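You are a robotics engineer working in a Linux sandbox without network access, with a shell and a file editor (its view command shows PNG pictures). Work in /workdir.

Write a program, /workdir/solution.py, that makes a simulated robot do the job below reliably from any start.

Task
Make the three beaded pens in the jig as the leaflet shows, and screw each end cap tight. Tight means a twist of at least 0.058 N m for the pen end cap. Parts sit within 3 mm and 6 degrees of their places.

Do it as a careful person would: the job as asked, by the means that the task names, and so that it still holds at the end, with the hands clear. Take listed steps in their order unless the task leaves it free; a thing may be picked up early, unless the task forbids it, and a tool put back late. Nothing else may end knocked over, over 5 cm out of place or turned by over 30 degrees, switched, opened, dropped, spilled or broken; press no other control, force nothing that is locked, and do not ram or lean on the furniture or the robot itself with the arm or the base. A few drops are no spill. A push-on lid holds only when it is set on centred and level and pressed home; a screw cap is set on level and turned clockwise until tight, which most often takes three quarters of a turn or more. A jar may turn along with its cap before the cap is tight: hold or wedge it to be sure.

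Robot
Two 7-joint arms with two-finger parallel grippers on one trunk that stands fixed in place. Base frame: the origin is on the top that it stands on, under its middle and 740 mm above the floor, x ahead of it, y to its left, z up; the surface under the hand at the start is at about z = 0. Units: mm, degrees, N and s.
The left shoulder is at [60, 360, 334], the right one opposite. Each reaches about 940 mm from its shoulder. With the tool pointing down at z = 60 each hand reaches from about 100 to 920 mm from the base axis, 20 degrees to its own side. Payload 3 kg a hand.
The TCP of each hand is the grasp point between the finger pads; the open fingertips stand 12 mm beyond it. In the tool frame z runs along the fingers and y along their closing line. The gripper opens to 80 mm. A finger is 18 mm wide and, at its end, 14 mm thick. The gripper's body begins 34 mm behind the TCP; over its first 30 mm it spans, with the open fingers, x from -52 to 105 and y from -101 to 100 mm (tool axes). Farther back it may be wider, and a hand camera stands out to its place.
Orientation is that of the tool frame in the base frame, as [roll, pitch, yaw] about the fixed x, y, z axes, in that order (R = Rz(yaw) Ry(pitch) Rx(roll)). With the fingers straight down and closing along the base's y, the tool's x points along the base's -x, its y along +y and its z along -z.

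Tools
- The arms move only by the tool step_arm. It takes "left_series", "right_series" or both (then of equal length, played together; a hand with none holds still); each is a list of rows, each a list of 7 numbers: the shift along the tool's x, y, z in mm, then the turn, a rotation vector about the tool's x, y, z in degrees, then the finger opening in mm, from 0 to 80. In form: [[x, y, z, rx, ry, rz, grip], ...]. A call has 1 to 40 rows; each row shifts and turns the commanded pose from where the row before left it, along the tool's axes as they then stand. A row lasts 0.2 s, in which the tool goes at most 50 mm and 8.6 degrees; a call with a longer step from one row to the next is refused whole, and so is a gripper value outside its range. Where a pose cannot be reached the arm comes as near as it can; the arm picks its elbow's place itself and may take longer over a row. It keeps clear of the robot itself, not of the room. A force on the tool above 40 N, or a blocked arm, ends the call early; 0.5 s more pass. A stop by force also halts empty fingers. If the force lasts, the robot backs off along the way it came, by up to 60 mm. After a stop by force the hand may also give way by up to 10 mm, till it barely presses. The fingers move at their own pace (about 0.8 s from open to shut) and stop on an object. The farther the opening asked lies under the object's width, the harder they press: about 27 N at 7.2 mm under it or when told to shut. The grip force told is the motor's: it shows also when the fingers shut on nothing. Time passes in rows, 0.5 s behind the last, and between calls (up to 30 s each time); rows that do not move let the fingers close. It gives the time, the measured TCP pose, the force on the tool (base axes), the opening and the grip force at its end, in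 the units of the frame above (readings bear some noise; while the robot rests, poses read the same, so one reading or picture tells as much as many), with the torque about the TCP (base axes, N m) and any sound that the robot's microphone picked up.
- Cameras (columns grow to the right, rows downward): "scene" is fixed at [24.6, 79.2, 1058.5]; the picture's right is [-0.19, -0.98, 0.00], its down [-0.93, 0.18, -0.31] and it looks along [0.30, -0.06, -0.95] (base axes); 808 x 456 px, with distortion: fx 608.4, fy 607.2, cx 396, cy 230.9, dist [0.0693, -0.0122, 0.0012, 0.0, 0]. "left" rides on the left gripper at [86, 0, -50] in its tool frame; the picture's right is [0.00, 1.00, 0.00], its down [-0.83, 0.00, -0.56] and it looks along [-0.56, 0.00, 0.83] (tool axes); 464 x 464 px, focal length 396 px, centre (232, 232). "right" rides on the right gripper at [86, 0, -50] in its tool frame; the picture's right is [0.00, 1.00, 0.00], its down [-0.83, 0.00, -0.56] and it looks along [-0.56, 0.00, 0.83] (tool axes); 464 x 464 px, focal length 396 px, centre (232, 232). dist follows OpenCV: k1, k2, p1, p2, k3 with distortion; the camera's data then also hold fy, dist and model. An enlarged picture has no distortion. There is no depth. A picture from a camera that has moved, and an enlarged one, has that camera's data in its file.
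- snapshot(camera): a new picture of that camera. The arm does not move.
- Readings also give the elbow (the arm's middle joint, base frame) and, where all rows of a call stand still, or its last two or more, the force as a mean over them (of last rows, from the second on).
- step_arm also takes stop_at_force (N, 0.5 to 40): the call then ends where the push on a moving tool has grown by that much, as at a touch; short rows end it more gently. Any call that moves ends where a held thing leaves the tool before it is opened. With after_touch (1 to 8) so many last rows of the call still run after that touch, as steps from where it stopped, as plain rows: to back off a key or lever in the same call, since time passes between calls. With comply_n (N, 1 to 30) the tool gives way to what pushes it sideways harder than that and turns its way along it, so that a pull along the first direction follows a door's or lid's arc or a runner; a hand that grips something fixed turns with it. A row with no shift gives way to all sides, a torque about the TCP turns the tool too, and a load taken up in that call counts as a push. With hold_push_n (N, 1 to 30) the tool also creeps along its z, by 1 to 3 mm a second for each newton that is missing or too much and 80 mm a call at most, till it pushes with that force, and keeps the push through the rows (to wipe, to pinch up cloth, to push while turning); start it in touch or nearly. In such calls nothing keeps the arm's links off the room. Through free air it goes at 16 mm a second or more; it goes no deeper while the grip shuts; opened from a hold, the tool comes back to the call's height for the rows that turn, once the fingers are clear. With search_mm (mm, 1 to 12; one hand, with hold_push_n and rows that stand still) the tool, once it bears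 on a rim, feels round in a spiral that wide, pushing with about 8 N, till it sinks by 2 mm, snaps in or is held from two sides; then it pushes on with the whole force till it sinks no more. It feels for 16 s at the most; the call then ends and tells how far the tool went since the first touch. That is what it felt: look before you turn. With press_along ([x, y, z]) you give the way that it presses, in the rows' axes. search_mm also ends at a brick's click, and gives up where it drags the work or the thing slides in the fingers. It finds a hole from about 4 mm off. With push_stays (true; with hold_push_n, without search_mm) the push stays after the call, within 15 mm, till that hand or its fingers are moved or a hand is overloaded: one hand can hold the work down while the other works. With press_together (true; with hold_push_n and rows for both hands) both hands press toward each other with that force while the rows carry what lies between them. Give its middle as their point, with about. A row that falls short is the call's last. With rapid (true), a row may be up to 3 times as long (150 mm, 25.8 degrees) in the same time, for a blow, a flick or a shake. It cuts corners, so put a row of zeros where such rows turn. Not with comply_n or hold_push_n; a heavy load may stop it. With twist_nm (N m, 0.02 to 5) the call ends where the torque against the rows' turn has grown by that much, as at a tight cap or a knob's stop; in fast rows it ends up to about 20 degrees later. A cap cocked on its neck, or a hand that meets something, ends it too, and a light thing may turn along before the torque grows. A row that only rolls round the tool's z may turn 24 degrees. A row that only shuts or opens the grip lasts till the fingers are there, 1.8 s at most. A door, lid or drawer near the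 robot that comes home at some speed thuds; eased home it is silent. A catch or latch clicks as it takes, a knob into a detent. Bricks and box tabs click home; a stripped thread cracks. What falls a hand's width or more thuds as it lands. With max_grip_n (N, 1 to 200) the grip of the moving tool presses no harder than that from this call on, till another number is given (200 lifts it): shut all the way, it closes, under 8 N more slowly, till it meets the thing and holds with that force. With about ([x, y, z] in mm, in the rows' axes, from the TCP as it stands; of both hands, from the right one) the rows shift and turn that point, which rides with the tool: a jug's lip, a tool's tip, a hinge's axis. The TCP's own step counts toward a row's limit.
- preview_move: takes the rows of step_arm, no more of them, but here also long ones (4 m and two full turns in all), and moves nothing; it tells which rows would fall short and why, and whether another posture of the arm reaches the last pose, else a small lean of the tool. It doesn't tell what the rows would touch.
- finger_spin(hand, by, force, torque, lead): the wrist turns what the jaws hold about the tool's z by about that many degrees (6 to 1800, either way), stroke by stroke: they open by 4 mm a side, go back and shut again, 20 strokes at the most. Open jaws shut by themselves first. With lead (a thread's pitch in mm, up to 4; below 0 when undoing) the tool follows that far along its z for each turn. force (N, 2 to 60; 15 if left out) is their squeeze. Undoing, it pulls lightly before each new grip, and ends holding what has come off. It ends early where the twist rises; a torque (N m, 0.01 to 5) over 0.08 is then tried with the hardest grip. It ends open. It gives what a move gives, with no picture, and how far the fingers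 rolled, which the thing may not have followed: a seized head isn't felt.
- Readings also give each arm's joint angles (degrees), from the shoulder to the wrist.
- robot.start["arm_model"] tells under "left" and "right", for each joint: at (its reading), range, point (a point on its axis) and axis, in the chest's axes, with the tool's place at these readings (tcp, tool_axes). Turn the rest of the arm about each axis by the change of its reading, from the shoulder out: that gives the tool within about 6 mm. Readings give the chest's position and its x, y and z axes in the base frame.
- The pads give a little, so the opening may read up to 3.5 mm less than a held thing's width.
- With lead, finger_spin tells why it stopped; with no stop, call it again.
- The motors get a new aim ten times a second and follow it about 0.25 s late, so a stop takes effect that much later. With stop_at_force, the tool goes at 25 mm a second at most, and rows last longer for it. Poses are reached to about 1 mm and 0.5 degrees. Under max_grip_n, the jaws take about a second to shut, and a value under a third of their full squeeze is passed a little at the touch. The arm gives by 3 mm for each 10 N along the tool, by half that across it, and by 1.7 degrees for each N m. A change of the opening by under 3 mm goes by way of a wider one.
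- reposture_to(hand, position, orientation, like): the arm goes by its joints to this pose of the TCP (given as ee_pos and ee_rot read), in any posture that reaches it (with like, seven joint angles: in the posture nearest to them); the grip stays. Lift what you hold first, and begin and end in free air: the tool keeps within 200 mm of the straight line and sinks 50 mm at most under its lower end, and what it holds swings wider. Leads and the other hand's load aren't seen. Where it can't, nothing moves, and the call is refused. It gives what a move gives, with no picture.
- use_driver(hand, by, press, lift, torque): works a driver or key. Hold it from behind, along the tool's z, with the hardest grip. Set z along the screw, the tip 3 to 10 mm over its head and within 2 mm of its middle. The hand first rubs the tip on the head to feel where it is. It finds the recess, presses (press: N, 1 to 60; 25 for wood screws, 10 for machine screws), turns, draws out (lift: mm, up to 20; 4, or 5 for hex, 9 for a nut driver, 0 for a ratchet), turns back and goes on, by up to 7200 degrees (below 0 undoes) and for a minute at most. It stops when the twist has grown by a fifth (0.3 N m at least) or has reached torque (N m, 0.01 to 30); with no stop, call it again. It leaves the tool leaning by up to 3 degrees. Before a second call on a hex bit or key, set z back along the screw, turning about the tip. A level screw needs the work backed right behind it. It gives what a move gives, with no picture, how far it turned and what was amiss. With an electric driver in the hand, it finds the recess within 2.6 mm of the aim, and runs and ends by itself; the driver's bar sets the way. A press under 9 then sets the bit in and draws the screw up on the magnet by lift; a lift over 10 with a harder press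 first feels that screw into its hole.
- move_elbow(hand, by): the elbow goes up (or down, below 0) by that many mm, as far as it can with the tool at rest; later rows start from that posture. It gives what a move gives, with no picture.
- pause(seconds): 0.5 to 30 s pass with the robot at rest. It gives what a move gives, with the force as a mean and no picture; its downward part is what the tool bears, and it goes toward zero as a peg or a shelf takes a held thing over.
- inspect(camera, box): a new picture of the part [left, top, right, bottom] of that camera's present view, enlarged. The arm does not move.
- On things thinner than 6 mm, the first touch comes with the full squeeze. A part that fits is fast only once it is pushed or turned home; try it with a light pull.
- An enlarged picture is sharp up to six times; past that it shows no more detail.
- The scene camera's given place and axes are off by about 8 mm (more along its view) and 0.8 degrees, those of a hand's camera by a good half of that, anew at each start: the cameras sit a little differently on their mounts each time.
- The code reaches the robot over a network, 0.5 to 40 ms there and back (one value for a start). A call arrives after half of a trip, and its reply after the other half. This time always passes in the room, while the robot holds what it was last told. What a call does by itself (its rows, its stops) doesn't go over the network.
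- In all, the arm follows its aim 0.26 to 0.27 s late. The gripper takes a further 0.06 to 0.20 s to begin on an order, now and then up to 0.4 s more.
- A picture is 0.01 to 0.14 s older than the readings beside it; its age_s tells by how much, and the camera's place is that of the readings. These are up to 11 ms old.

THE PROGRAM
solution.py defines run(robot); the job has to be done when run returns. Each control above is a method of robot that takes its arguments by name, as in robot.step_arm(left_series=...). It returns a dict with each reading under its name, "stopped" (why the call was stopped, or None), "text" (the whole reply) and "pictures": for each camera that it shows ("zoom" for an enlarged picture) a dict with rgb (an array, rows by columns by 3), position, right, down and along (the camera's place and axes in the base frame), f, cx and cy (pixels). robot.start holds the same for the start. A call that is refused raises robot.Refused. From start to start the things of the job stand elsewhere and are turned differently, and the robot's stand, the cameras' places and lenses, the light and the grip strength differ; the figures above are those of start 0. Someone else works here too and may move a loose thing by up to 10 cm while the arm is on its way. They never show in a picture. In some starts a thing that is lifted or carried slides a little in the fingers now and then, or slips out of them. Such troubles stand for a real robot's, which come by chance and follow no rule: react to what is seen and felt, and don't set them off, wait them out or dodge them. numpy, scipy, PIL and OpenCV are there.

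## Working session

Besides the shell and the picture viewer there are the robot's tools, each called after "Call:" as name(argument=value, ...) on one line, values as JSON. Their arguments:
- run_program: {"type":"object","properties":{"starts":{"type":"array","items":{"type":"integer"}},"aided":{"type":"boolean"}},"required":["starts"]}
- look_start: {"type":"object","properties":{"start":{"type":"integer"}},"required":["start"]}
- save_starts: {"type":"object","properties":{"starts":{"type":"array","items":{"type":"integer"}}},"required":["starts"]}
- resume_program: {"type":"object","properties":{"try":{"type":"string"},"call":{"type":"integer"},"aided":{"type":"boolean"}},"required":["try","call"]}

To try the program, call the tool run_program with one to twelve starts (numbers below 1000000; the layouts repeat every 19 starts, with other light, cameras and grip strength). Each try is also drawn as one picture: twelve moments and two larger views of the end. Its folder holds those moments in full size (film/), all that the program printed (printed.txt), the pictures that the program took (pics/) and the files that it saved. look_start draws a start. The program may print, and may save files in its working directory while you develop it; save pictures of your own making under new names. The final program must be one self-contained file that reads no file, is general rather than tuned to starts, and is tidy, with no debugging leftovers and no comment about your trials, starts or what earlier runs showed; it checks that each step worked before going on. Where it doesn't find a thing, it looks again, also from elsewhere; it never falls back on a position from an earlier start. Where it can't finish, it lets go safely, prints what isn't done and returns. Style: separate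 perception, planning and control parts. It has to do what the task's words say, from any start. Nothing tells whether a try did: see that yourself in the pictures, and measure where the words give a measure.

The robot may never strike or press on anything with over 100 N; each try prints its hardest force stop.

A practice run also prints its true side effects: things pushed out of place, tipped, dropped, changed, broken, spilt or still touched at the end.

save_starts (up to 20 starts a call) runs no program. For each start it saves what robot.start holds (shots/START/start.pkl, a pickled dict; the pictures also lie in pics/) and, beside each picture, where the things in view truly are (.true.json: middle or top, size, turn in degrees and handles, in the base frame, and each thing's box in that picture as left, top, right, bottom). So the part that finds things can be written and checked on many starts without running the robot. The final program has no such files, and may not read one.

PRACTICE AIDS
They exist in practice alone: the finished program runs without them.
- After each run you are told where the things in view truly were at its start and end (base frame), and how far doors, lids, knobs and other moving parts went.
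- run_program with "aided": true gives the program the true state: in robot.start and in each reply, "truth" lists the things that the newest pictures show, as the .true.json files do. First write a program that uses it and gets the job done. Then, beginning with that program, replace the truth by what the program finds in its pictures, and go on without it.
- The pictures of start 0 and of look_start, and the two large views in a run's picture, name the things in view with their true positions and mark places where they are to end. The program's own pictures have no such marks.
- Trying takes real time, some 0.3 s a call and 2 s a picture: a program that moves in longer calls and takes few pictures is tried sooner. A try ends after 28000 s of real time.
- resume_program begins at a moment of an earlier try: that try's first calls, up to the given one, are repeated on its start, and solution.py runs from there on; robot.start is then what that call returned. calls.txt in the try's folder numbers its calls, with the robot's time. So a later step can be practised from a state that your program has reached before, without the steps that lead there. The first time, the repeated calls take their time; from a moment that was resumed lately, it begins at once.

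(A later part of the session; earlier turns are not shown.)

```bash
cd /workdir && ls && wc -l src/*.py && cat build.py && cat src/a_head.py src/b1_camera.py src/b2_fit.py
```

```text
build.py
dev
lg.sh
mont.py
pics
runs
shots
solution.py
src
src_016
src_019
start0
tmp
   111 src/a_head.py
   142 src/b1_camera.py
   223 src/b2_fit.py
   168 src/b3_shapes.py
   254 src/b4_scene.py
   230 src/b5_survey.py
   356 src/c_plan.py
   206 src/d_arm.py
   265 src/e_cell.py
   300 src/f_job.py
  2255 total
"""python3 build.py [dev]  -> solution.py"""
import glob,sys
s=''.join(open(f).read() for f in sorted(glob.glob('/workdir/src/*.py')))
for extra in sys.argv[1:]: s+='\n\n'+open(f'/workdir/dev/{extra}.py').read()
compile(s,'solution.py','exec'); open('/workdir/solution.py','w').write(s); print(len(s.splitlines()),'lines')
"""Makes three beaded pens in their jig and screws their end caps tight.

Units are mm, degrees, N and s; places are given in the robot's base frame.
The file has four parts: perception, planning, control and the job itself.
"""
from dataclasses import dataclass, field, replace
from heapq import merge
from itertools import islice, product

import cv2
import numpy as np
from scipy import fft, ndimage, optimize
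from scipy.spatial.transform import Rotation

UP = np.array([0.0, 0.0, 1.0])
CAMERA_AT = np.array([86.0, 0.0, -50.0])            # hand camera, tool frame; its axes are right, down, along
CAMERA_AXES = np.array([[0.0, -0.8269, -0.5623], [1.0, 0.0, 0.0], [0.0, -0.5623, 0.8269]])
CAMERA_DOWN_TILT = 34.0                             # the tool's tilt that makes it look straight down


class Setback(Exception):
    """A step did not work; it can be tried again."""


class Dropped(Setback):
    """The part that was held is no longer in the fingers."""


def unit(v):
    v = np.asarray(v, float)
    return v / np.sqrt((v * v).sum(-1, keepdims=True) + 1e-24)


def cross(a, b):
    a, b = np.asarray(a), np.asarray(b)
    return a[..., [1, 2, 0]] * b[..., [2, 0, 1]] - a[..., [2, 0, 1]] * b[..., [1, 2, 0]]


def wrap(angle, period=360.0):
    return (angle + period / 2) % period - period / 2


def heading(yaw):
    angle = np.radians(yaw)
    return np.stack([np.cos(angle), np.sin(angle), 0.0 * angle], -1)


def bearing(v):
    return float(np.degrees(np.arctan2(v[1], v[0])))


def turn(rotvec):
    return Rotation.from_rotvec(rotvec, degrees=True).as_matrix()


def rotvec_of(matrix):
    return Rotation.from_matrix(matrix).as_rotvec(degrees=True)


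def angle_between(a, b):
    return float(np.degrees(np.arccos(np.clip(unit(a) @ unit(b), -1.0, 1.0))))


def turn_onto(a, b):
    """The least turn that takes one direction to another."""
    return turn(angle_between(a, b) * unit(cross(a, b)))


def tool_axes(yaw, tilt):
    """Tool frame with a level closing line. At tilt 0 the fingers point down and the
    camera looks toward the yaw; a positive tilt raises the camera."""
    ahead, across = heading(yaw), heading(np.add(yaw, 90))
    c, s = np.cos(np.radians(tilt))[..., None], np.sin(np.radians(tilt))[..., None]
    return np.stack([s * UP - c * ahead, across, -c * UP - s * ahead], -1)


@dataclass(frozen=True)
class Pose:
    """A tool pose. The yaw is not wrapped, so that it also tells the way round."""
    p: np.ndarray
    yaw: float
    tilt: float = 0.0

    @property
    def R(self):
        return tool_axes(self.yaw, self.tilt)

    def shifted(self, shift):
        return replace(self, p=self.p + shift)

    def raised(self, dz):
        return self.shifted(dz * UP)

    def at_height(self, z):
        return self.raised(z - self.p[2])

    def toward(self, other, share):
        return Pose(self.p + share * (other.p - self.p), self.yaw + share * (other.yaw - self.yaw),
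                    self.tilt + share * (other.tilt - self.tilt))

    def near(self, other):
        return np.linalg.norm(self.p - other.p) < 30 and abs(self.yaw - other.yaw) < 12 and abs(self.tilt - other.tilt) < 4

    @staticmethod
    def putting(point, place, yaw, tilt):
        """The pose that puts a point of the tool frame at a place."""
        return Pose(place - tool_axes(yaw, tilt) @ point, yaw, tilt)

    @staticmethod
    def looking_at(place, yaw, tilt, distance):
        return Pose.putting(CAMERA_AT + distance * CAMERA_AXES[:, 2], np.asarray(place, float), yaw, tilt)


# ======================================================================================
# Perception: cameras
# ======================================================================================

class Camera:
    """A hand camera: how far it sits off its nominal mount (shift and turn, own axes), how
    well that is known, and how far its arm's frame lies off the common one."""

    def __init__(self):
        self.error, self.doubt, self.arm_offset = np.zeros(6), 9.0, np.zeros(3)


class View:
    """One picture together with the poses of its camera and of the tool that bears it."""

    def __init__(self, picture, camera, opening):
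        self.rgb, self.camera, self.opening = np.asarray(picture["rgb"], np.uint8), camera, opening
        self.f, self.centre = float(picture["f"]), np.array([picture["cx"], picture["cy"]]) - 0.5
        u, _, vt = np.linalg.svd(np.column_stack([picture["right"], picture["down"], picture["along"]]))
        self.nominal = np.array(picture["position"], float), u @ vt
        self.place()

    def place(self):
        position, axes = self.nominal
        self.eye = position + self.camera.arm_offset + axes @ self.camera.error[:3]
        self.axes = axes @ turn(self.camera.error[3:])
        self.tool_R = axes @ CAMERA_AXES.T
        self.tool_p = position + self.camera.arm_offset - self.tool_R @ CAMERA_AT

    def depth(self, points):
        return (np.asarray(points, float) - self.eye) @ self.axes[:, 2]

    def project(self, points):
        local = (np.asarray(points, float) - self.eye) @ self.axes
        return self.centre + self.f * local[..., :2] / np.maximum(local[..., 2:], 1.0)

    def rays(self, pixels):
        flat = (np.asarray(pixels, float) - self.centre) / self.f
        return unit(np.concatenate([flat, np.ones_like(flat[..., :1])], -1) @ self.axes.T)

    def on_level(self, pixels, z):
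        rays = self.rays(pixels)
        return self.eye + rays * ((z - self.eye[2]) / np.minimum(rays[..., 2:], -1e-3))

    def shows(self, points):
        """Whether these points lie in the picture with no finger before them."""
        pixels, doubt = self.project(points), self.camera.doubt
        inside = ((pixels >= 2) & (pixels <= np.array(self.rgb.shape[1::-1]) - 3)).all(-1)
        eye, ray = (self.eye - self.tool_p) @ self.tool_R, (points - self.eye) @ self.tool_R
        inward, onward = np.maximum(-ray[..., 0], 1e-6), np.maximum(ray[..., 2], 1e-6)
        enter = (eye[0] - 9.0 - doubt) / inward
        leave = np.minimum(np.minimum((eye[0] + 11.0) / inward, (12.0 + doubt - eye[2]) / onward), 1.0)
        return inside & ((leave < enter) | (np.abs(eye[1] + leave * ray[..., 1]) < self.opening / 2 - doubt))


def match_features(views):
    """Pairs of views with the pixels at which both show the same spots."""
    sift, found = cv2.SIFT_create(900, contrastThreshold=0.015, enable_precise_upscale=True), []
    for view in views:
        rows, columns = np.indices(view.rgb.shape[:2])
        mask = view.shows(view.eye + 400 * view.rays(np.dstack([columns, rows]))).astype(np.uint8)
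        points, descriptors = sift.detectAndCompute(cv2.cvtColor(view.rgb, cv2.COLOR_RGB2GRAY), mask)
        found.append((np.array([point.pt for point in points]), descriptors))
    pairs = []
    for i, (points_i, descriptors_i) in enumerate(found):
        for j, (points_j, descriptors_j) in enumerate(found[:i]):
            if min(len(points_i), len(points_j)) < 8 or np.linalg.norm(views[i].eye - views[j].eye) < 40:
                continue
            good = np.array([(a.queryIdx, a.trainIdx) for a, b in cv2.BFMatcher().knnMatch(descriptors_i, descriptors_j, k=2)
                             if a.distance < 0.75 * b.distance])
            if len(good) >= 6:
                pairs.append((views[i], views[j], points_i[good[:, 0]], points_j[good[:, 1]]))
    return pairs


def epipolar_errors(a, b, pixels_a, pixels_b):
    base, rays_b = unit(b.eye - a.eye), b.rays(pixels_b)
    normal_a, normal_b = cross(base, a.rays(pixels_a)), cross(base, rays_b)
    return a.f * (normal_a * rays_b).sum(1) / np.sqrt((normal_a ** 2 + normal_b ** 2).sum(1))


def triangulate(a, b, pixels_a, pixels_b):
    rays_a, rays_b = a.rays(pixels_a), b.rays(pixels_b)
    across = cross(rays_a, rays_b)
    reach = (cross(b.eye - a.eye, rays_b) * across).sum(1) / np.maximum((across ** 2).sum(1), 1e-9)
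    return a.eye + rays_a * reach[:, None]


def calibrate(cameras, views):
    """Finds the two cameras' errors from spots seen in several views. Returns those spots."""
    pairs = match_features(views)
    spread = np.array(2 * [12.0, 12.0, 12.0, 1.0, 1.0, 1.0] + 3 * [0.7])

    def errors(x):
        for camera, error, sign in zip(cameras, (x[:6], x[6:12]), (0.5, -0.5)):
            camera.error, camera.arm_offset = error, sign * x[12:]
        for view in views:
            view.place()
        return [epipolar_errors(*pair) for pair in pairs]

    x = np.zeros(15)
    for scale in (5.0, 2.0, 0.8, 0.4, 0.25):
        kept = [np.abs(error) < 4 * scale for error in errors(x)]
        pairs = [(a, b, pa[keep], pb[keep]) for (a, b, pa, pb), keep in zip(pairs, kept) if keep.sum() >= 5]
        x = optimize.least_squares(lambda x: np.concatenate([*errors(x), 0.25 * x / spread]), x,
                                   loss="soft_l1", f_scale=scale, max_nfev=4).x
    errors(x)
    for camera in cameras:
        camera.doubt = 3.0
    return np.vstack([np.zeros((0, 3))] + [triangulate(*pair) for pair in pairs])


def calibrate_near(camera, sightings, middle):
    """Refines a camera's error from close views of known places, given as (view, place,
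    pixel). The places may be turned together about their middle. Returns whether they agree."""
    start, spread = np.concatenate([camera.error, camera.arm_offset, [0.0]]), np.array([3, 3, 3, 0.5, 0.5, 0.5, 2, 2, 2, 1])

    def errors(x):
        camera.error, camera.arm_offset, R = x[:6], x[6:9], turn(x[9] * UP)
        for view, _, _ in sightings:
            view.place()
        return np.concatenate([(view.project(middle + R @ (place - middle)) - pixel) * view.depth(place) / view.f
                               for view, place, pixel in sightings] + [0.15 * (x - start) / spread])

    x = optimize.least_squares(errors, start, loss="soft_l1", f_scale=0.2).x
    agree = np.abs(errors(x)).mean() < 0.6
    errors(x if agree else start)
    camera.doubt = 0.8 if agree else camera.doubt
    return agree


def stitch(whole, quarters):
    """One fine picture from the enlarged quarters of a picture, evened out to its brightness."""
    rows = np.asarray(whole["rgb"]).shape[0] // 2
    evened = []
    for (i, j), quarter in zip(product((0, 1), repeat=2), quarters):
        wanted = np.asarray(whole["rgb"])[i * rows:(i + 1) * rows, j * rows:(j + 1) * rows].mean((0, 1))
        rgb = np.asarray(quarter["rgb"], np.float32)
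        evened.append(np.clip(rgb * wanted / np.maximum(rgb.mean((0, 1)), 1.0), 0, 255).astype(np.uint8))
    return {**quarters[0], "rgb": np.vstack([np.hstack(evened[:2]), np.hstack(evened[2:])])}


# ======================================================================================
# Perception: fitting the edges of a known shape to pictures
# ======================================================================================

@dataclass
class Lines:
    """Edge samples: places, directions, the normals of the two faces that meet there, and
    the weight of a sample when it is an outline (one face seen) or a crease (both seen)."""
    at: np.ndarray
    along: np.ndarray
    face_a: np.ndarray
    face_b: np.ndarray
    outline: np.ndarray
    crease: np.ndarray

    @staticmethod
    def through(corners, face_a, face_b, outline, crease, step=1.0):
        """Samples a chain of corners; the normals are given once or for each link."""
        corners = np.asarray(corners, float)
        links = np.diff(corners, axis=0)
        lengths = np.linalg.norm(links, axis=1)
        marks = np.concatenate([[0.0], np.cumsum(lengths)])
        count = max(1, round(marks[-1] / step))
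        spots = (np.arange(count) + 0.5) * marks[-1] / count
        i = np.searchsorted(marks, spots) - 1
        faces = [np.broadcast_to(unit(face), links.shape)[i] for face in (face_a, face_b)]
        weights = [np.full(count, weight * marks[-1] / count) for weight in (outline, crease)]
        return Lines(corners[i] + unit(links[i]) * (spots - marks[i])[:, None], unit(links[i]), *faces, *weights)

    @staticmethod
    def join(parts):
        return Lines(*(np.concatenate([getattr(part, name) for part in parts]) for name in Lines.__annotations__))


class Shape:
    """A rigid shape: convex bodies give outlines, lines give all other edges."""

    def __init__(self, bodies=(), lines=(), hides=None):
        self.bodies, self.lines, self.hides = bodies, Lines.join(lines) if lines else None, hides
        self.points = np.vstack([*bodies, *([self.lines.at] if lines else [])])

    def about(self, point):
        """The same shape with its origin at a point of it."""
        hides = self.hides and (lambda at, sight: self.hides(at + point, sight))
        return Shape([body - point for body in self.bodies], [replace(self.lines, at=self.lines.at - point)], hides)

    def edges(self, eye):
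        """Places, directions and weights of the edges seen from the eye (own frame)."""
        found = [self.outline_of(body, eye) for body in self.bodies]
        if self.lines:
            lines, sight = self.lines, unit(eye - self.lines.at)
            a, b = (lines.face_a * sight).sum(1), (lines.face_b * sight).sum(1)
            weight = np.where(np.minimum(a, b) > 0.06, lines.crease, np.where(a * b < 0, lines.outline, 0.0))
            weight = weight * np.linalg.norm(cross(lines.along, sight), axis=1)
            found.append((lines.at[weight > 0], lines.along[weight > 0], weight[weight > 0]))
        at, along, weight = (np.concatenate(column) for column in zip(*found))
        if self.hides:
            seen = ~self.hides(at, unit(eye - at))
            at, along, weight = at[seen], along[seen], weight[seen]
        return at, along, weight

    @staticmethod
    def outline_of(body, eye, step=1.0):
        sight = unit(body.mean(0) - eye)
        side = unit(cross(sight, [0.6, 0.64, 0.48]))
        flat = (body - eye) @ np.column_stack([side, cross(sight, side)]) / ((body - eye) @ sight)[:, None]
        flat *= np.linalg.norm(body.mean(0) - eye)
        loop = cv2.convexHull(flat.astype(np.float32), returnPoints=False)[:, 0]
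        loop = np.append(loop, loop[0])
        marks = np.concatenate([[0.0], np.cumsum(np.linalg.norm(np.diff(flat[loop], axis=0), axis=1))])
        spots = np.arange(0.5 * step, marks[-1], step)
        i = np.searchsorted(marks, spots) - 1
        links = body[loop[i + 1]] - body[loop[i]]
        share = (spots - marks[i]) / (marks[i + 1] - marks[i])
        return body[loop[i]] + links * share[:, None], unit(links), np.full(len(spots), step)


def sample(image, pixels, border=cv2.BORDER_CONSTANT):
    pixels = np.asarray(pixels, np.float32)
    flat = pixels.reshape(-1, pixels.shape[-2], 2) if pixels.ndim > 2 else pixels[None]
    values = cv2.remap(image, flat, None, cv2.INTER_LINEAR, borderMode=border)
    return values.reshape(pixels.shape[:-1] + image.shape[2:])


def sharp_gradients(rgb, blur=1.0, shown=None):
    """Colour gradients without the soft ones of shadows and wood grain, scaled so that 1
    is what just stands out from the picture's own grain."""
    tone = np.sqrt(rgb.astype(np.float32) + 12.0)
    band = cv2.GaussianBlur(tone, (0, 0), blur) - cv2.GaussianBlur(tone, (0, 0), 2.6 * blur)
    gx, gy = (cv2.Scharr(band, cv2.CV_32F, dx, 1 - dx, scale=blur / 32) for dx in (1, 0))
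    sizes = np.sqrt((gx ** 2 + gy ** 2).sum(2))
    floor = max(3.5 * np.percentile(sizes[::3, ::3] if shown is None or not shown.any() else sizes[shown], 35), 0.02)
    return gx / floor, gy / floor


def edge_field(gx, gy, faint=2.0):
    """Complex picture: its size tells how clearly an edge is there (0 to 1), its angle is
    twice that of the edge's normal."""
    xx, yy, xy = (gx * gx).sum(2), (gy * gy).sum(2), (gx * gy).sum(2)
    return (xx - yy + 2j * xy) / (xx + yy + faint ** 2)


class Patch:
    """The part of a view round a place, made ready for edge fitting."""
    FINEST_MM = 0.11

    def __init__(self, view, place, reach):
        self.view = view
        mm_per_px, size = max(view.depth(place), 50.0) / view.f, np.array(view.rgb.shape[1::-1])
        low = np.clip(np.floor(view.project(place) - 1.25 * reach / mm_per_px), 0, size - 24).astype(int)
        high = np.clip(np.ceil(view.project(place) + 1.25 * reach / mm_per_px), low + 24, size).astype(int)
        crop = view.rgb[low[1]:high[1], low[0]:high[0]]
        self.zoom = min(1.0, mm_per_px / self.FINEST_MM)
        self.rgb = cv2.resize(crop, None, fx=self.zoom, fy=self.zoom, interpolation=cv2.INTER_AREA)
        self.low, self.mm_per_px = low, mm_per_px / self.zoom
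        self.gx, self.gy = sharp_gradients(self.rgb)

    def project(self, points):
        return (self.view.project(points) - self.low + 0.5) * self.zoom - 0.5

    def edges_of(self, shape, p, R):
        """The shape's visible edges: places in space, pixels, normals, weights."""
        at, along, weight = shape.edges(R.T @ (self.view.eye - p))
        at, along = p + at @ R.T, along @ R.T
        shown = self.view.shows(at)
        at, along, weight = at[shown], along[shown], weight[shown]
        pixels = self.project(at)
        tangent = unit(self.project(at + 0.1 * along) - pixels)
        return at, pixels, np.column_stack([-tangent[:, 1], tangent[:, 0]]), weight

    def nearest_edges(self, pixels, normals, reach_mm):
        """For each sample the offset (mm) along its normal to the likeliest edge of the
        same direction, and how clear that edge is (0 to 1)."""
        reach = max(reach_mm / self.mm_per_px, 1.0)
        steps = np.arange(-np.ceil(2 * reach), np.ceil(2 * reach) + 0.1, 0.5 if reach < 3 else 1.0)
        spots = pixels[:, None] + steps[:, None] * normals[:, None]
        gx, gy = sample(self.gx, spots), sample(self.gy, spots)
        across = ((gx * normals[:, None, :1] + gy * normals[:, None, 1:]) ** 2).sum(2)
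        total = (gx ** 2 + gy ** 2).sum(2) + 1e-9
        size = np.sqrt(across)
        before, here, after = size[:, :-2], size[:, 1:-1], size[:, 2:]
        around = ndimage.maximum_filter1d(size, int(7 / (steps[1] - steps[0])) | 1, axis=1)[:, 1:-1]
        clear = ((across / total) ** 4 * across / (across + 2.0))[:, 1:-1] * np.minimum(1.0, (here / (0.6 * around + 1e-9)) ** 2)
        clear = clear * ((here >= before) & (here >= after))
        offset = steps[1:-1] + 0.5 * (steps[1] - steps[0]) * (after - before) / np.maximum(2 * here - before - after, 1e-6)
        worth = clear * np.exp(-0.5 * np.minimum(offset / reach, 9.0) ** 2)
        rows, best = np.arange(len(pixels)), worth.argmax(1)
        return np.where(worth[rows, best] > 0, offset[rows, best], 0.0) * self.mm_per_px, worth[rows, best]


@dataclass
class Fit:
    p: np.ndarray
    R: np.ndarray
    support: float = 0.0        # share of the shape's edges that the pictures show
    evidence: float = 0.0       # length of shown edges less that of missing ones


def refine(shape, patches, p, R, spread=(5, 5, 5, 30, 30, 30), frame=np.eye(3), reaches=(1.0, 0.7, 0.5, 0.35, 0.25, 0.2)):
    """Moves the shape onto the pictures' edges. The spread (shifts and turns about the
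    frame's axes) tells how far it may be from the pose given."""
    stiffness = 1.0 / np.square(np.maximum(spread, 1e-3))
    moved = np.zeros(6)
    for reach in reaches:
        normal, right = np.diag(stiffness), -stiffness * moved
        for patch in patches:
            at, pixels, normals, weight = patch.edges_of(shape, p, R)
            if len(at):
                offset, worth = patch.nearest_edges(pixels, normals, reach)
                view = patch.view
                flat = (view.project(at) - view.centre) / view.f
                pull = np.column_stack([normals, -(normals * flat).sum(1)]) @ view.axes.T
                pull *= (view.f * patch.zoom * patch.mm_per_px / view.depth(at))[:, None]
                slope = np.hstack([pull @ frame, np.radians(cross(at - p, pull)) @ frame])
                trust = weight * worth / 0.3 ** 2
                normal, right = normal + slope.T @ (slope * trust[:, None]), right + slope.T @ (trust * offset)
        step = np.linalg.solve(normal, right)
        moved += step
        p, R = p + frame @ step[:3], turn(frame @ step[3:]) @ R
    return judge(shape, patches, p, R)


def judge(shape, patches, p, R, reach=0.22):
    shown = total = 0.0
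    for patch in patches:
        _, pixels, normals, weight = patch.edges_of(shape, p, R)
        if len(weight):
            shown += weight @ patch.nearest_edges(pixels, normals, reach)[1]
            total += weight.sum()
    return Fit(p, R, shown / max(total, 1e-6), (shown - 0.35 * total) / len(patches))


def best_fit(shape, patches, starts, **how):
    return max((refine(shape, patches, p, R, **how) for p, R in starts), key=lambda fit: fit.evidence)


def search(shape, patches, p, turns, shifts, keep):
    """Tries each of the turns at each of the shifts from p. Returns the best poses."""
    scores = np.zeros((len(turns), len(shifts)))
    for patch in patches:
        shrink = min(1.0, patch.mm_per_px / 0.45)
        field_ = edge_field(patch.gx, patch.gy)
        coarse = cv2.resize(np.dstack([field_.real, field_.imag]).astype(np.float32), None, fx=shrink, fy=shrink,
                            interpolation=cv2.INTER_AREA)
        coarse = cv2.GaussianBlur(coarse, (0, 0), 0.9) * max(1.0, 0.6 / shrink)
        moves = np.round((patch.project(p + shifts) - patch.project(p)) * shrink).astype(int)
        pad = np.abs(moves).max() + 1
        padded = np.pad(coarse[..., 0] + 1j * coarse[..., 1], pad).astype(np.complex64)
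        moves, which = np.unique(moves @ [1, padded.shape[1]], return_inverse=True)
        for k, R in enumerate(turns):
            _, pixels, normals, weight = patch.edges_of(shape, p, R)
            cells = np.clip(np.round((pixels + 0.5) * shrink - 0.5).astype(int), 0, np.array(coarse.shape[1::-1]) - 1) + pad
            wanted = (weight * (normals[:, 0] - 1j * normals[:, 1]) ** 2).astype(np.complex64)
            found = np.einsum("i,ij", wanted, padded.ravel()[(cells @ [1, padded.shape[1]])[:, None] + moves])
            scores[k] += (found.real - 0.2 * weight.sum())[which]
    return [(p + shifts[scores[k].argmax()], turns[k]) for k in np.argsort(-scores.max(1))[:keep]]


def shift_grid(reach, step, heights):
    across = np.arange(-reach, reach + 1e-6, step)
    return np.array(np.meshgrid(across, across, heights)).reshape(3, -1).T
```

```bash
cd /workdir && cat src/b3_shapes.py src/b4_scene.py
```

```text
# ======================================================================================
# Perception: the shapes of the things
# ======================================================================================

BOARD_TOP, HOLDER_TOP, PLATE_TOP, SOCKET_TOP = 8.0, 38.0, 12.0, 48.0
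LEAFLET_HALF, LEAFLET_TOP, LEAFLET_SLOPE = 210.0, 265.0, 1.732
BARREL_HALF, COLLAR_TOP = 69.0, 11.0
SOCKETS_AT = np.array([[u, 8.0, SOCKET_TOP] for u in (-60.0, 0.0, 60.0)])       # in the jig's frame
LABELS_AT = np.array([[u, -27.0, PLATE_TOP] for u in (-60.0, 0.0, 60.0)])
HOLDERS_AT = np.array([[45.0, v, BOARD_TOP] for v in (-60.0, 0.0, 60.0)])       # in the barrel board's frame
PEGS_AT = np.array([[u, v, BOARD_TOP] for u in (-60.0, 0.0, 60.0) for v in (-84.0, -28.0, 28.0, 84.0)])


def circle(radius, z, sides=24, start=0.0):
    angles = np.radians(start + 360.0 * np.arange(sides + 1) / sides)
    return np.column_stack([radius * np.cos(angles), radius * np.sin(angles), np.full(sides + 1, float(z))])


def turned_body(profile, sides=32):
    return np.vstack([circle(radius, z, sides)[:-1] for radius, z in profile])


def ring(radius, z, slope_a, slope_b, crease, outline=0.0, sides=24):
    """A circular edge between two faces whose normals rise by the slopes given."""
    outward = circle(1.0, 0.0, sides, 180.0 / sides)[:-1]
    faces = [outward * np.cos(np.radians(slope)) + UP * np.sin(np.radians(slope)) for slope in (slope_a, slope_b)]
    return Lines.through(circle(radius, z, sides), *faces, outline, crease)


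def ridges(low, high, sides, crease, outline=0.0):
    """The lengthwise edges of a faceted body between two (radius, z) levels."""
    slope = np.arctan2(low[0] - high[0], high[1] - low[1])
    faces = circle(np.cos(slope), np.sin(slope), sides, -180.0 / sides)
    return [Lines.through([a, b], faces[i], faces[i + 1], outline, crease)
            for i, (a, b) in enumerate(zip(circle(*low, sides)[:-1], circle(*high, sides)[:-1]))]


def round_bead_shape():
    profile = [(8.25 * np.cos(a), 8.25 * np.sin(a)) for a in np.radians(np.linspace(-64, 64, 17))]
    holes = [ring(radius, end * z, end * 90, end * 90, weight)
             for end in (-1, 1) for radius, z, weight in ((2.3, 6.0, 0.8), (3.4, 7.6, 0.8))]
    return Shape([turned_body(profile)], holes)


def wooden_bead_shape():
    profile = [(9.0 - 2.0 * (z / 11) ** 2, z) for z in np.linspace(-11, 11, 9)]
    ends = [edge for end in (-1, 1) for edge in (ring(7.0, end * 11, end * 90, end * 20, 1.0),
                                                 ring(3.35, end * 11, end * 90, end * 90, 1.5))]
    return Shape([turned_body(profile)], ends)


def lantern_shape():
    band, tip = (10.45, 4.05), (5.25, 10.8)
    lines = ridges((band[0], -band[1]), band, 8, 0.5) + ridges(band, tip, 8, 0.5)
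    lines += ridges((tip[0], -tip[1]), (band[0], -band[1]), 8, 0.5)
    for end in (-1, 1):
        lines += [ring(band[0], end * band[1], 0, end * 37, 0.5, sides=8), ring(tip[0], end * tip[1], end * 37, end * 90, 1.0, sides=8),
                  ring(3.2, end * tip[1], end * 90, end * 90, 1.0, sides=8)]
    return Shape([turned_body([(radius, end * z) for end in (-1, 1) for radius, z in (band, tip)], 8)], lines)


def cap_shape():
    profile = [(6.35, -7.5), (6.35, 3.7), (3.95, 6.5), (1.6, 7.2), (0.1, 7.4)]
    return Shape([turned_body(profile)], [ring(6.35, 3.7, 0, 45, 1.0), ring(6.35, 1.0, 0, 0, 0.6), ring(3.95, 6.5, 45, 72, 0.8),
                                          ring(6.35, -7.5, 0, -90, 1.0), ring(3.0, -7.5, -90, -90, 1.0)])


def daisy_shape():
    """The hole runs along z and the faces look along y."""
    half = 4.8

    def petal_radius(angle):
        return 9.05 + 2.3 * np.abs(np.cos(4 * angle))

    def hides(at, sight):
        x, y, z = np.moveaxis(at[:, None] + sight[:, None] * np.array([1.5, 3.0, 5.0, 8.0])[:, None], 2, 0)
        return ((np.abs(y) < half - 0.2) & (np.hypot(x, z) < petal_radius(np.arctan2(z, x)) - 0.5)).any(1)

    angles = np.radians(np.linspace(0, 360, 97))
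    rim = petal_radius(angles)[:, None] * np.column_stack([np.cos(angles), 0 * angles, np.sin(angles)])
    rim[:, 2] = np.clip(rim[:, 2], -11, 11)
    face = np.array([0.0, 1.0, 0.0])
    sides = unit(cross(face, np.diff(rim, axis=0)))
    lines = [Lines.through([corner - half * face, corner + half * face], sides[i - 1], sides[i], *((0.0, 0.3) if i % 12 == 6 else (1.0, 0.0)))
             for i, corner in enumerate(rim[:-1])]
    for end in (-1, 1):
        lines += [Lines.through(rim + end * half * face, end * face, sides, 1.0, 0.45),
                  Lines.through(circle(3.7, end * half)[:, [0, 2, 1]], end * face, end * face, 0.0, 0.8),
                  ring(2.2, end * 10.75, end * 90, end * 90, 2.5)]
    return Shape(lines=lines, hides=hides)


def barrel_shape(sunk=0.0, beaded=0.0):
    """About its middle; a corner points along x. It may stand in a hole that deep and carry
    beads that high."""
    def hides(at, sight):
        rises = np.array([[0.0], [0.15], [0.3], [0.5], [0.75], [1.0]]) * (COLLAR_TOP + beaded - at[:, 2])
        ahead = at + sight * (rises / np.maximum(sight[:, 2], 0.05))[..., None]
        within = np.hypot(ahead[..., 0], ahead[..., 1]) < 9.0
        return (within & (ahead[..., 2] >= COLLAR_TOP) & (rises > 0)).any(0)

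    foot, shoulder = (6.35, max(sunk - BARREL_HALF, -55.0)), (6.35, 6.1)
    bodies = [turned_body([(1.5, COLLAR_TOP + 2), (1.5, BARREL_HALF - 1.1), (0.7, BARREL_HALF)], 16),
              turned_body([(5.77, 6.1), (5.77, 9.7), (4.9, COLLAR_TOP)])]
    lines = [*ridges(foot, shoulder, 6, 0.5, 1.0), ring(*shoulder, 0, 90, 1.0, sides=6),
             ring(4.9, COLLAR_TOP, 40, 90, 0.7), ring(0.7, BARREL_HALF, 55, 90, 2.0, sides=12)]
    if not sunk:
        lines += [ring(*foot, 0, -30, 0.5, 1.5, sides=6), ring(4.0, -60.0, -20, -60, 0.0, 1.5)]
    return Shape(bodies, lines, hides if beaded else None)


def directions(step, lowest):
    """Frames whose z axes cover the sphere from straight up down to the given tilt."""
    frames = []
    for tilt in np.arange(0.0, lowest + 1, step):
        span = 180.0 if tilt == lowest == 90 else 360.0
        count = max(1, round(span * np.sin(np.radians(tilt)) / step))
        frames += [turn(tilt * heading(yaw)) for yaw in np.arange(count) * span / count]
    return frames


def spun(frames, angles):
    return [frame @ turn(angle * UP) for frame in frames for angle in angles]


def daisy_turns(step, rolls):
    """Standing on its petals, leaning or flat; turned by half a petal or more about its face's middle."""
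    ways = [(0, step, rolls), (30, 2 * step, rolls[:2]), (60, 2 * step, rolls[:2]), (90, 180, np.arange(0, rolls[-1] + 12, 11.25))]
    return [turn(yaw * UP) @ turn([lean, 0, 0]) @ turn([0, roll, 0])
            for lean, every, some in ways for yaw in range(0, 360 if lean % 90 else 180, every) for roll in some]


def rectangle(half_x, half_y, z, centre=(0.0, 0.0)):
    return np.array([[centre[0] + sx * half_x, centre[1] + sy * half_y, z] for sx, sy in ((1, -1), (1, 1), (-1, 1), (-1, -1), (1, -1))])


def slab(half_x, half_y, top):
    outward = circle(1.0, 0.0, 4)[:-1]
    return Lines.through(rectangle(half_x, half_y, top), UP, outward, 1.0, 0.7, step=3.0)


def printed(corners):
    return Lines.through(corners, UP, UP, 0.0, 1.0, step=3.0)


def board_shape(half_x, half_y):
    return Shape(lines=[slab(half_x, half_y, BOARD_TOP), printed(rectangle(half_x - 8, half_y - 8, BOARD_TOP))])


def socket_shape():
    """About the middle of its mouth; a corner points along x."""
    low, high = (11.8, PLATE_TOP - SOCKET_TOP), (11.8, 0.0)
    return Shape(lines=[*ridges(low, high, 6, 0.4, 1.0), ring(*high, 0, 90, 1.0, 1.0, sides=6), ring(*low, 0, -90, 0.0, 0.4, sides=6)])


def jig_shape():
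    return Shape(lines=[slab(95.0, 42.5, PLATE_TOP)] + [printed(rectangle(18.0, 8.0, PLATE_TOP, at[:2])) for at in LABELS_AT])


def leaflet_shape():
    """About the middle of the foot of its face, which leans back along x."""
    top = np.array([LEAFLET_TOP / LEAFLET_SLOPE, 0.0, LEAFLET_TOP])
    side, face = np.array([0.0, 1.0, 0.0]), [-LEAFLET_SLOPE, 0.0, 1.0]
    paper = [top - LEAFLET_HALF * side, -LEAFLET_HALF * side, LEAFLET_HALF * side, top + LEAFLET_HALF * side]
    frames = [[y * side + 0.04 * top, y * side + 0.85 * top] for y in (10.0 - LEAFLET_HALF, LEAFLET_HALF - 10.0)]
    return Shape(lines=[Lines.through(corners, face, face, 0.0, 1.0, step=3.0) for corners in [paper, *frames]])


# ======================================================================================
# Perception: what is known of the scene
# ======================================================================================

@dataclass(frozen=True, eq=False)
class Kind:
    """A kind of part. Its own z runs along its hole, or along a barrel toward the rod's tip."""
    name: str
    shape: Shape
    turns: tuple                # the ways it may lie: roughly, and finely
    radius: float
    length: float
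    colours: tuple
    period: float = 0.0         # it looks the same when turned by this much; 0 if round
    flats: tuple = ()           # the bearings, in its own frame, across which it can be gripped; () for any
    reversible: bool = True


ROUND = Kind("round bead", round_bead_shape(), (directions(45, 90), directions(15, 90)), 8.25, 15.0,
             ("red", "orange", "yellow", "green", "blue", "purple", "pink", "black"))
WOODEN = Kind("wooden bead", wooden_bead_shape(), (directions(30, 90), directions(18, 90)), 9.0, 22.0, ("brown",))
LANTERN = Kind("lantern bead", lantern_shape(), tuple(spun(directions(step, 90), (0, 15, 30)) for step in (45, 18)), 10.5, 22.0,
               ("gold",), 45.0, (22.5, 67.5, 112.5, 157.5))
DAISY = Kind("daisy bead", daisy_shape(), (daisy_turns(15, (0, 22.5)), daisy_turns(10, np.arange(0, 180, 22.5))), 11.3, 22.0,
             ("white",), 180.0, (90.0, 0.0))
CAP = Kind("end cap", cap_shape(), (directions(36, 180), directions(18, 180)), 6.35, 15.0, ("chrome",), reversible=False)
BARREL = Kind("barrel", barrel_shape(), (), 6.65, 2 * BARREL_HALF, ("pink", "teal", "black"), 60.0, reversible=False)


@dataclass(frozen=True, eq=False)
class Flat:
    """A flat piece of furniture: its looks, the yaws that it may have, and its size."""
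    shape: Shape
    yaws: range
    half: tuple
    top: float


PEG_BOARD = Flat(board_shape(100, 120), range(-90, 90, 3), (100, 120), BOARD_TOP)
BARREL_BOARD = Flat(board_shape(100, 100), range(-45, 45, 3), (100, 100), BOARD_TOP)
JIG = Flat(jig_shape(), range(0, 360, 4), (95, 42.5), PLATE_TOP)
FLATS = (PEG_BOARD, BARREL_BOARD, JIG)

COLOURS = {  # hue, its spread, then the ranges of saturation and value
    "red": (-4, 7, 0.5, 1.0, 0.3, 1.0), "orange": (38, 6, 0.4, 1.0, 0.5, 1.0), "yellow": (53, 6, 0.3, 1.0, 0.5, 1.0),
    "green": (146, 12, 0.3, 1.0, 0.25, 1.0), "teal": (174, 12, 0.15, 1.0, 0.2, 1.0), "blue": (206, 12, 0.3, 1.0, 0.3, 1.0),
    "purple": (283, 14, 0.3, 1.0, 0.25, 1.0), "pink": (332, 12, 0.12, 0.62, 0.5, 1.0), "black": (0, 999, 0.0, 1.0, 0.0, 0.24),
    "brown": (20, 12, 0.1, 0.8, 0.12, 0.75), "gold": (39, 10, 0.35, 0.95, 0.35, 1.0), "white": (0, 999, 0.0, 0.25, 0.55, 1.0),
    "chrome": (0, 999, 0.0, 0.35, 0.25, 1.0)}


def colour_at(views, place, radius):
    """Hue, saturation and value of what the views show round a place."""
    spots = shift_grid(radius, radius / 4, [0.0])[:, :2]
    spots = spots[np.hypot(*spots.T) <= radius]
    rgb = np.median([sample(view.rgb, view.project(place + spots @ view.axes.T[:2])) for view in views], axis=(0, 1))
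    return cv2.cvtColor(np.float32([[rgb / 255]]), cv2.COLOR_RGB2HSV)[0, 0]


def colour_misfit(hsv, name):
    """About 1 at the edge of what passes for the named colour."""
    hue, spread, *ranges = COLOURS[name]
    beyond = [max(low - x, x - high, 0.0) / 0.06 for x, low, high in zip(hsv[1:], ranges[::2], ranges[1::2])]
    return float(np.linalg.norm([wrap(hsv[0] - hue) / spread, *beyond]))


@dataclass(frozen=True)
class Column:
    """An obstacle that stands on the table: a rectangle grown by a radius, up to a top
    that may rise along its own x."""
    at: np.ndarray
    top: float
    radius: float = 0.0
    half: tuple = (0.0, 0.0)
    yaw: float = 0.0
    slope: float = 0.0

    def distance(self, points):
        (c, s, _), dx, dy = heading(self.yaw), points[..., 0] - self.at[0], points[..., 1] - self.at[1]
        x = c * dx + s * dy
        u, v = np.abs(x) - self.half[0], np.abs(c * dy - s * dx) - self.half[1]
        beside = np.hypot(np.maximum(u, 0), np.maximum(v, 0)) + np.minimum(np.maximum(u, v), 0) - self.radius
        above = (points[..., 2] - self.top - self.slope * np.clip(x, -self.half[0], self.half[0])) / np.hypot(1, self.slope)
        return np.hypot(np.maximum(beside, 0), np.maximum(above, 0)) + np.minimum(np.maximum(beside, above), 0)


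UNSEEN = [Column(np.array([300.0, 0.0]), 170.0, 0.0, (300.0, 800.0)),       # what to keep above before anything is known
          Column(np.array([750.0, 0.0]), 275.0, 0.0, (250.0, 800.0))]


def distance_to(columns, points, horizon=60.0):
    """How far each point is from the nearest column, up to the horizon."""
    flat = points.reshape(-1, 3)
    low, high = flat.min(0), flat.max(0)
    nearest = np.full(points.shape[:-1], horizon, np.float32)
    for column in columns:
        gap = np.linalg.norm(np.clip(column.at[:2], low[:2], high[:2]) - column.at[:2]) - np.hypot(*column.half) - column.radius
        if max(gap, low[2] - column.top - column.slope * column.half[0]) < horizon:
            nearest = np.minimum(nearest, column.distance(points))
    return nearest


def in_sight(columns, eye, place, girth=4.0, skip=14.0):
    steps = np.arange(skip, max(np.linalg.norm(eye - place) - 20, skip + 1), 4.0)
    return distance_to(columns, place + steps[:, None] * unit(eye - place), 2 * girth + 1).min() > girth


@dataclass(eq=False)
class Part:
    kind: Kind
    p: np.ndarray
    R: np.ndarray
    hsv: np.ndarray
    support: float = 0.0
    examined: bool = False      # whether it has been seen from close by

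    @property
    def axis(self):
        return self.R[:, 2]

    @property
    def tip(self):
        return self.p + self.kind.length / 2 * self.axis

    @property
    def ends(self):
        return np.array([2 * self.p - self.tip, self.tip])

    @property
    def sure(self):
        return self.kind is BARREL or self.support > 0.48

    @property
    def lean(self):
        """How far it is from standing upright."""
        angle = angle_between(self.axis, UP)
        return min(angle, 180 - angle) if self.kind.reversible else angle

    def carried(self, p, R):
        """The part as it lies when its frame of reference is at that pose."""
        return replace(self, p=p + R @ self.p, R=R @ self.R)

    def seen_from(self, p, R):
        return replace(self, p=(self.p - p) @ R, R=R.T @ self.R)

    def columns(self):
        points = self.p + self.kind.shape.points @ self.R.T
        if self.kind is BARREL and self.axis[2] > 0.9:
            return [Column(self.p, self.p[2] + COLLAR_TOP, 8.0), Column(self.tip, self.tip[2], 2.0)]
        centre, size, yaw = cv2.minAreaRect(points[:, :2].astype(np.float32))
        radius = 0.5 * min(size) * (1.0 if self.kind is ROUND or self.axis[2] > 0.95 else 0.4)
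        return [Column(np.array(centre), points[:, 2].max(), radius, (size[0] / 2 - radius, size[1] / 2 - radius), yaw)]


@dataclass(eq=False)
class Pen:
    """One of the jig's three places and what has been put there, from the barrel up."""
    colour: str
    index: int
    stack: list = field(default_factory=list)
    barrel: Part = None

    @property
    def beaded(self):
        return sum(kind.length for kind in self.stack if kind not in (BARREL, CAP))

    def seat(self, kind, below=None):
        """How far above the barrel's middle a part's middle lies, on top of all or of so many parts."""
        return BARREL_HALF + 1.0 if kind is CAP else COLLAR_TOP + sum(bead.length for bead in self.stack[1:below]) + kind.length / 2


@dataclass(eq=False)
class Scene:
    fixed: list                 # the robot's own feet
    peg_board: Fit = None
    barrel_board: Fit = None
    jig: Fit = None
    leaflet: Fit = None
    pens: list = field(default_factory=list)
    parts: list = field(default_factory=list)

    def socket(self, pen):
        return self.jig.p + self.jig.R @ SOCKETS_AT[pen.index]

    def holders(self):
        return self.barrel_board.p + HOLDERS_AT @ self.barrel_board.R.T

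    @property
    def flats(self):
        return [self.peg_board, self.barrel_board, self.jig]

    def slabs(self):
        return [Column(fit.p, model.top, 0.0, model.half, bearing(fit.R[:, 0])) for fit, model in zip(self.flats, FLATS) if fit]

    def shift(self, index, new):
        """Notes that one of the flat things has been moved, with what stands on it."""
        old, slab = self.flats[index], self.slabs()[index]
        for part in self.parts + [pen.barrel for pen in self.pens if pen.barrel]:
            if slab.distance(part.p * [1, 1, 0]) < 0:
                moved = part.seen_from(old.p, old.R).carried(new.p, new.R)
                part.p, part.R = moved.p, moved.R
        old.p, old.R = new.p, new.R

    def level(self, place):
        """The height of what one would stand a thing on there."""
        return max([slab.top for slab in self.slabs() if slab.distance(place * [1, 1, 0]) < 0], default=0.0)

    def pegs(self):
        pegs = self.peg_board.p + PEGS_AT @ self.peg_board.R.T
        pins = self.barrel_board.p + (HOLDERS_AT * [-1, 1, 1]) @ self.barrel_board.R.T
        return ([Column(at, 13.0, 4.8) for at in pegs] + [Column(at, 27.0, 1.8) for at in pegs]
                + [Column(at, 14.0, 1.5) for at in pins])

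    def tall_furniture(self):
        run, yaw = LEAFLET_TOP / LEAFLET_SLOPE, bearing(self.leaflet.R[:, 0])
        return [*self.fixed, *(Column(at, HOLDER_TOP, 12.0) for at in self.holders()),
                *(Column(self.socket(pen), SOCKET_TOP, 12.0) for pen in self.pens),
                Column(self.leaflet.p + run / 2 * heading(yaw), LEAFLET_TOP / 2, 0.0, (run / 2, LEAFLET_HALF + 5), yaw, LEAFLET_SLOPE),
                Column(self.leaflet.p + (run + 20) * heading(yaw), LEAFLET_TOP, 0.0, (22, LEAFLET_HALF + 5), yaw)]

    def pen_columns(self, pen):
        if not pen.barrel:
            return []
        top = pen.barrel.p[2] + COLLAR_TOP + pen.beaded
        capped = [Column(pen.barrel.tip, pen.barrel.tip[2] + 11, 7.0)]
        return pen.barrel.columns() + [Column(pen.barrel.p, top, 12.0)] * (pen.beaded > 0) + capped * (CAP in pen.stack)

    def obstacles(self, but=None):
        """Everything that stands on the table and its slabs, but for the given part."""
        if not self.pens:
            return [*self.fixed, *UNSEEN]
        return [*self.pegs(), *self.tall_furniture(),
                *(column for part in self.parts if part is not but and part.sure for column in part.columns()),
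                *(column for pen in self.pens for column in self.pen_columns(pen))]

    def screens(self, but=None):
        """The obstacles that are tall enough to hide a part."""
        return [column for column in self.obstacles(but) if column.top > 35]

    def candidates(self, kind, colour):
        """The loose parts that pass for what is asked, the likeliest first."""
        parts = [part for part in self.parts if part.kind is kind]
        misfits = np.array([[colour_misfit(part.hsv, name) for name in kind.colours] for part in parts]).reshape(len(parts), len(kind.colours))
        if len(kind.colours) > 1:
            rows, columns = optimize.linear_sum_assignment(np.minimum(misfits, 3.0) ** 2 - [[part.support] for part in parts] if parts else misfits)
            return [parts[i] for i, j in zip(rows, columns) if kind.colours[j] == colour and misfits[i, j] < 2.5]
        return sorted(parts, key=lambda part: -part.support)

    def lookalikes(self, colour):
        """The small parts of about that colour which have only been seen from afar."""
        parts = [part for part in self.parts if part.kind is not BARREL and not part.examined and colour_misfit(part.hsv, colour) < 2.5]
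        return sorted(parts, key=lambda part: part.support)
```

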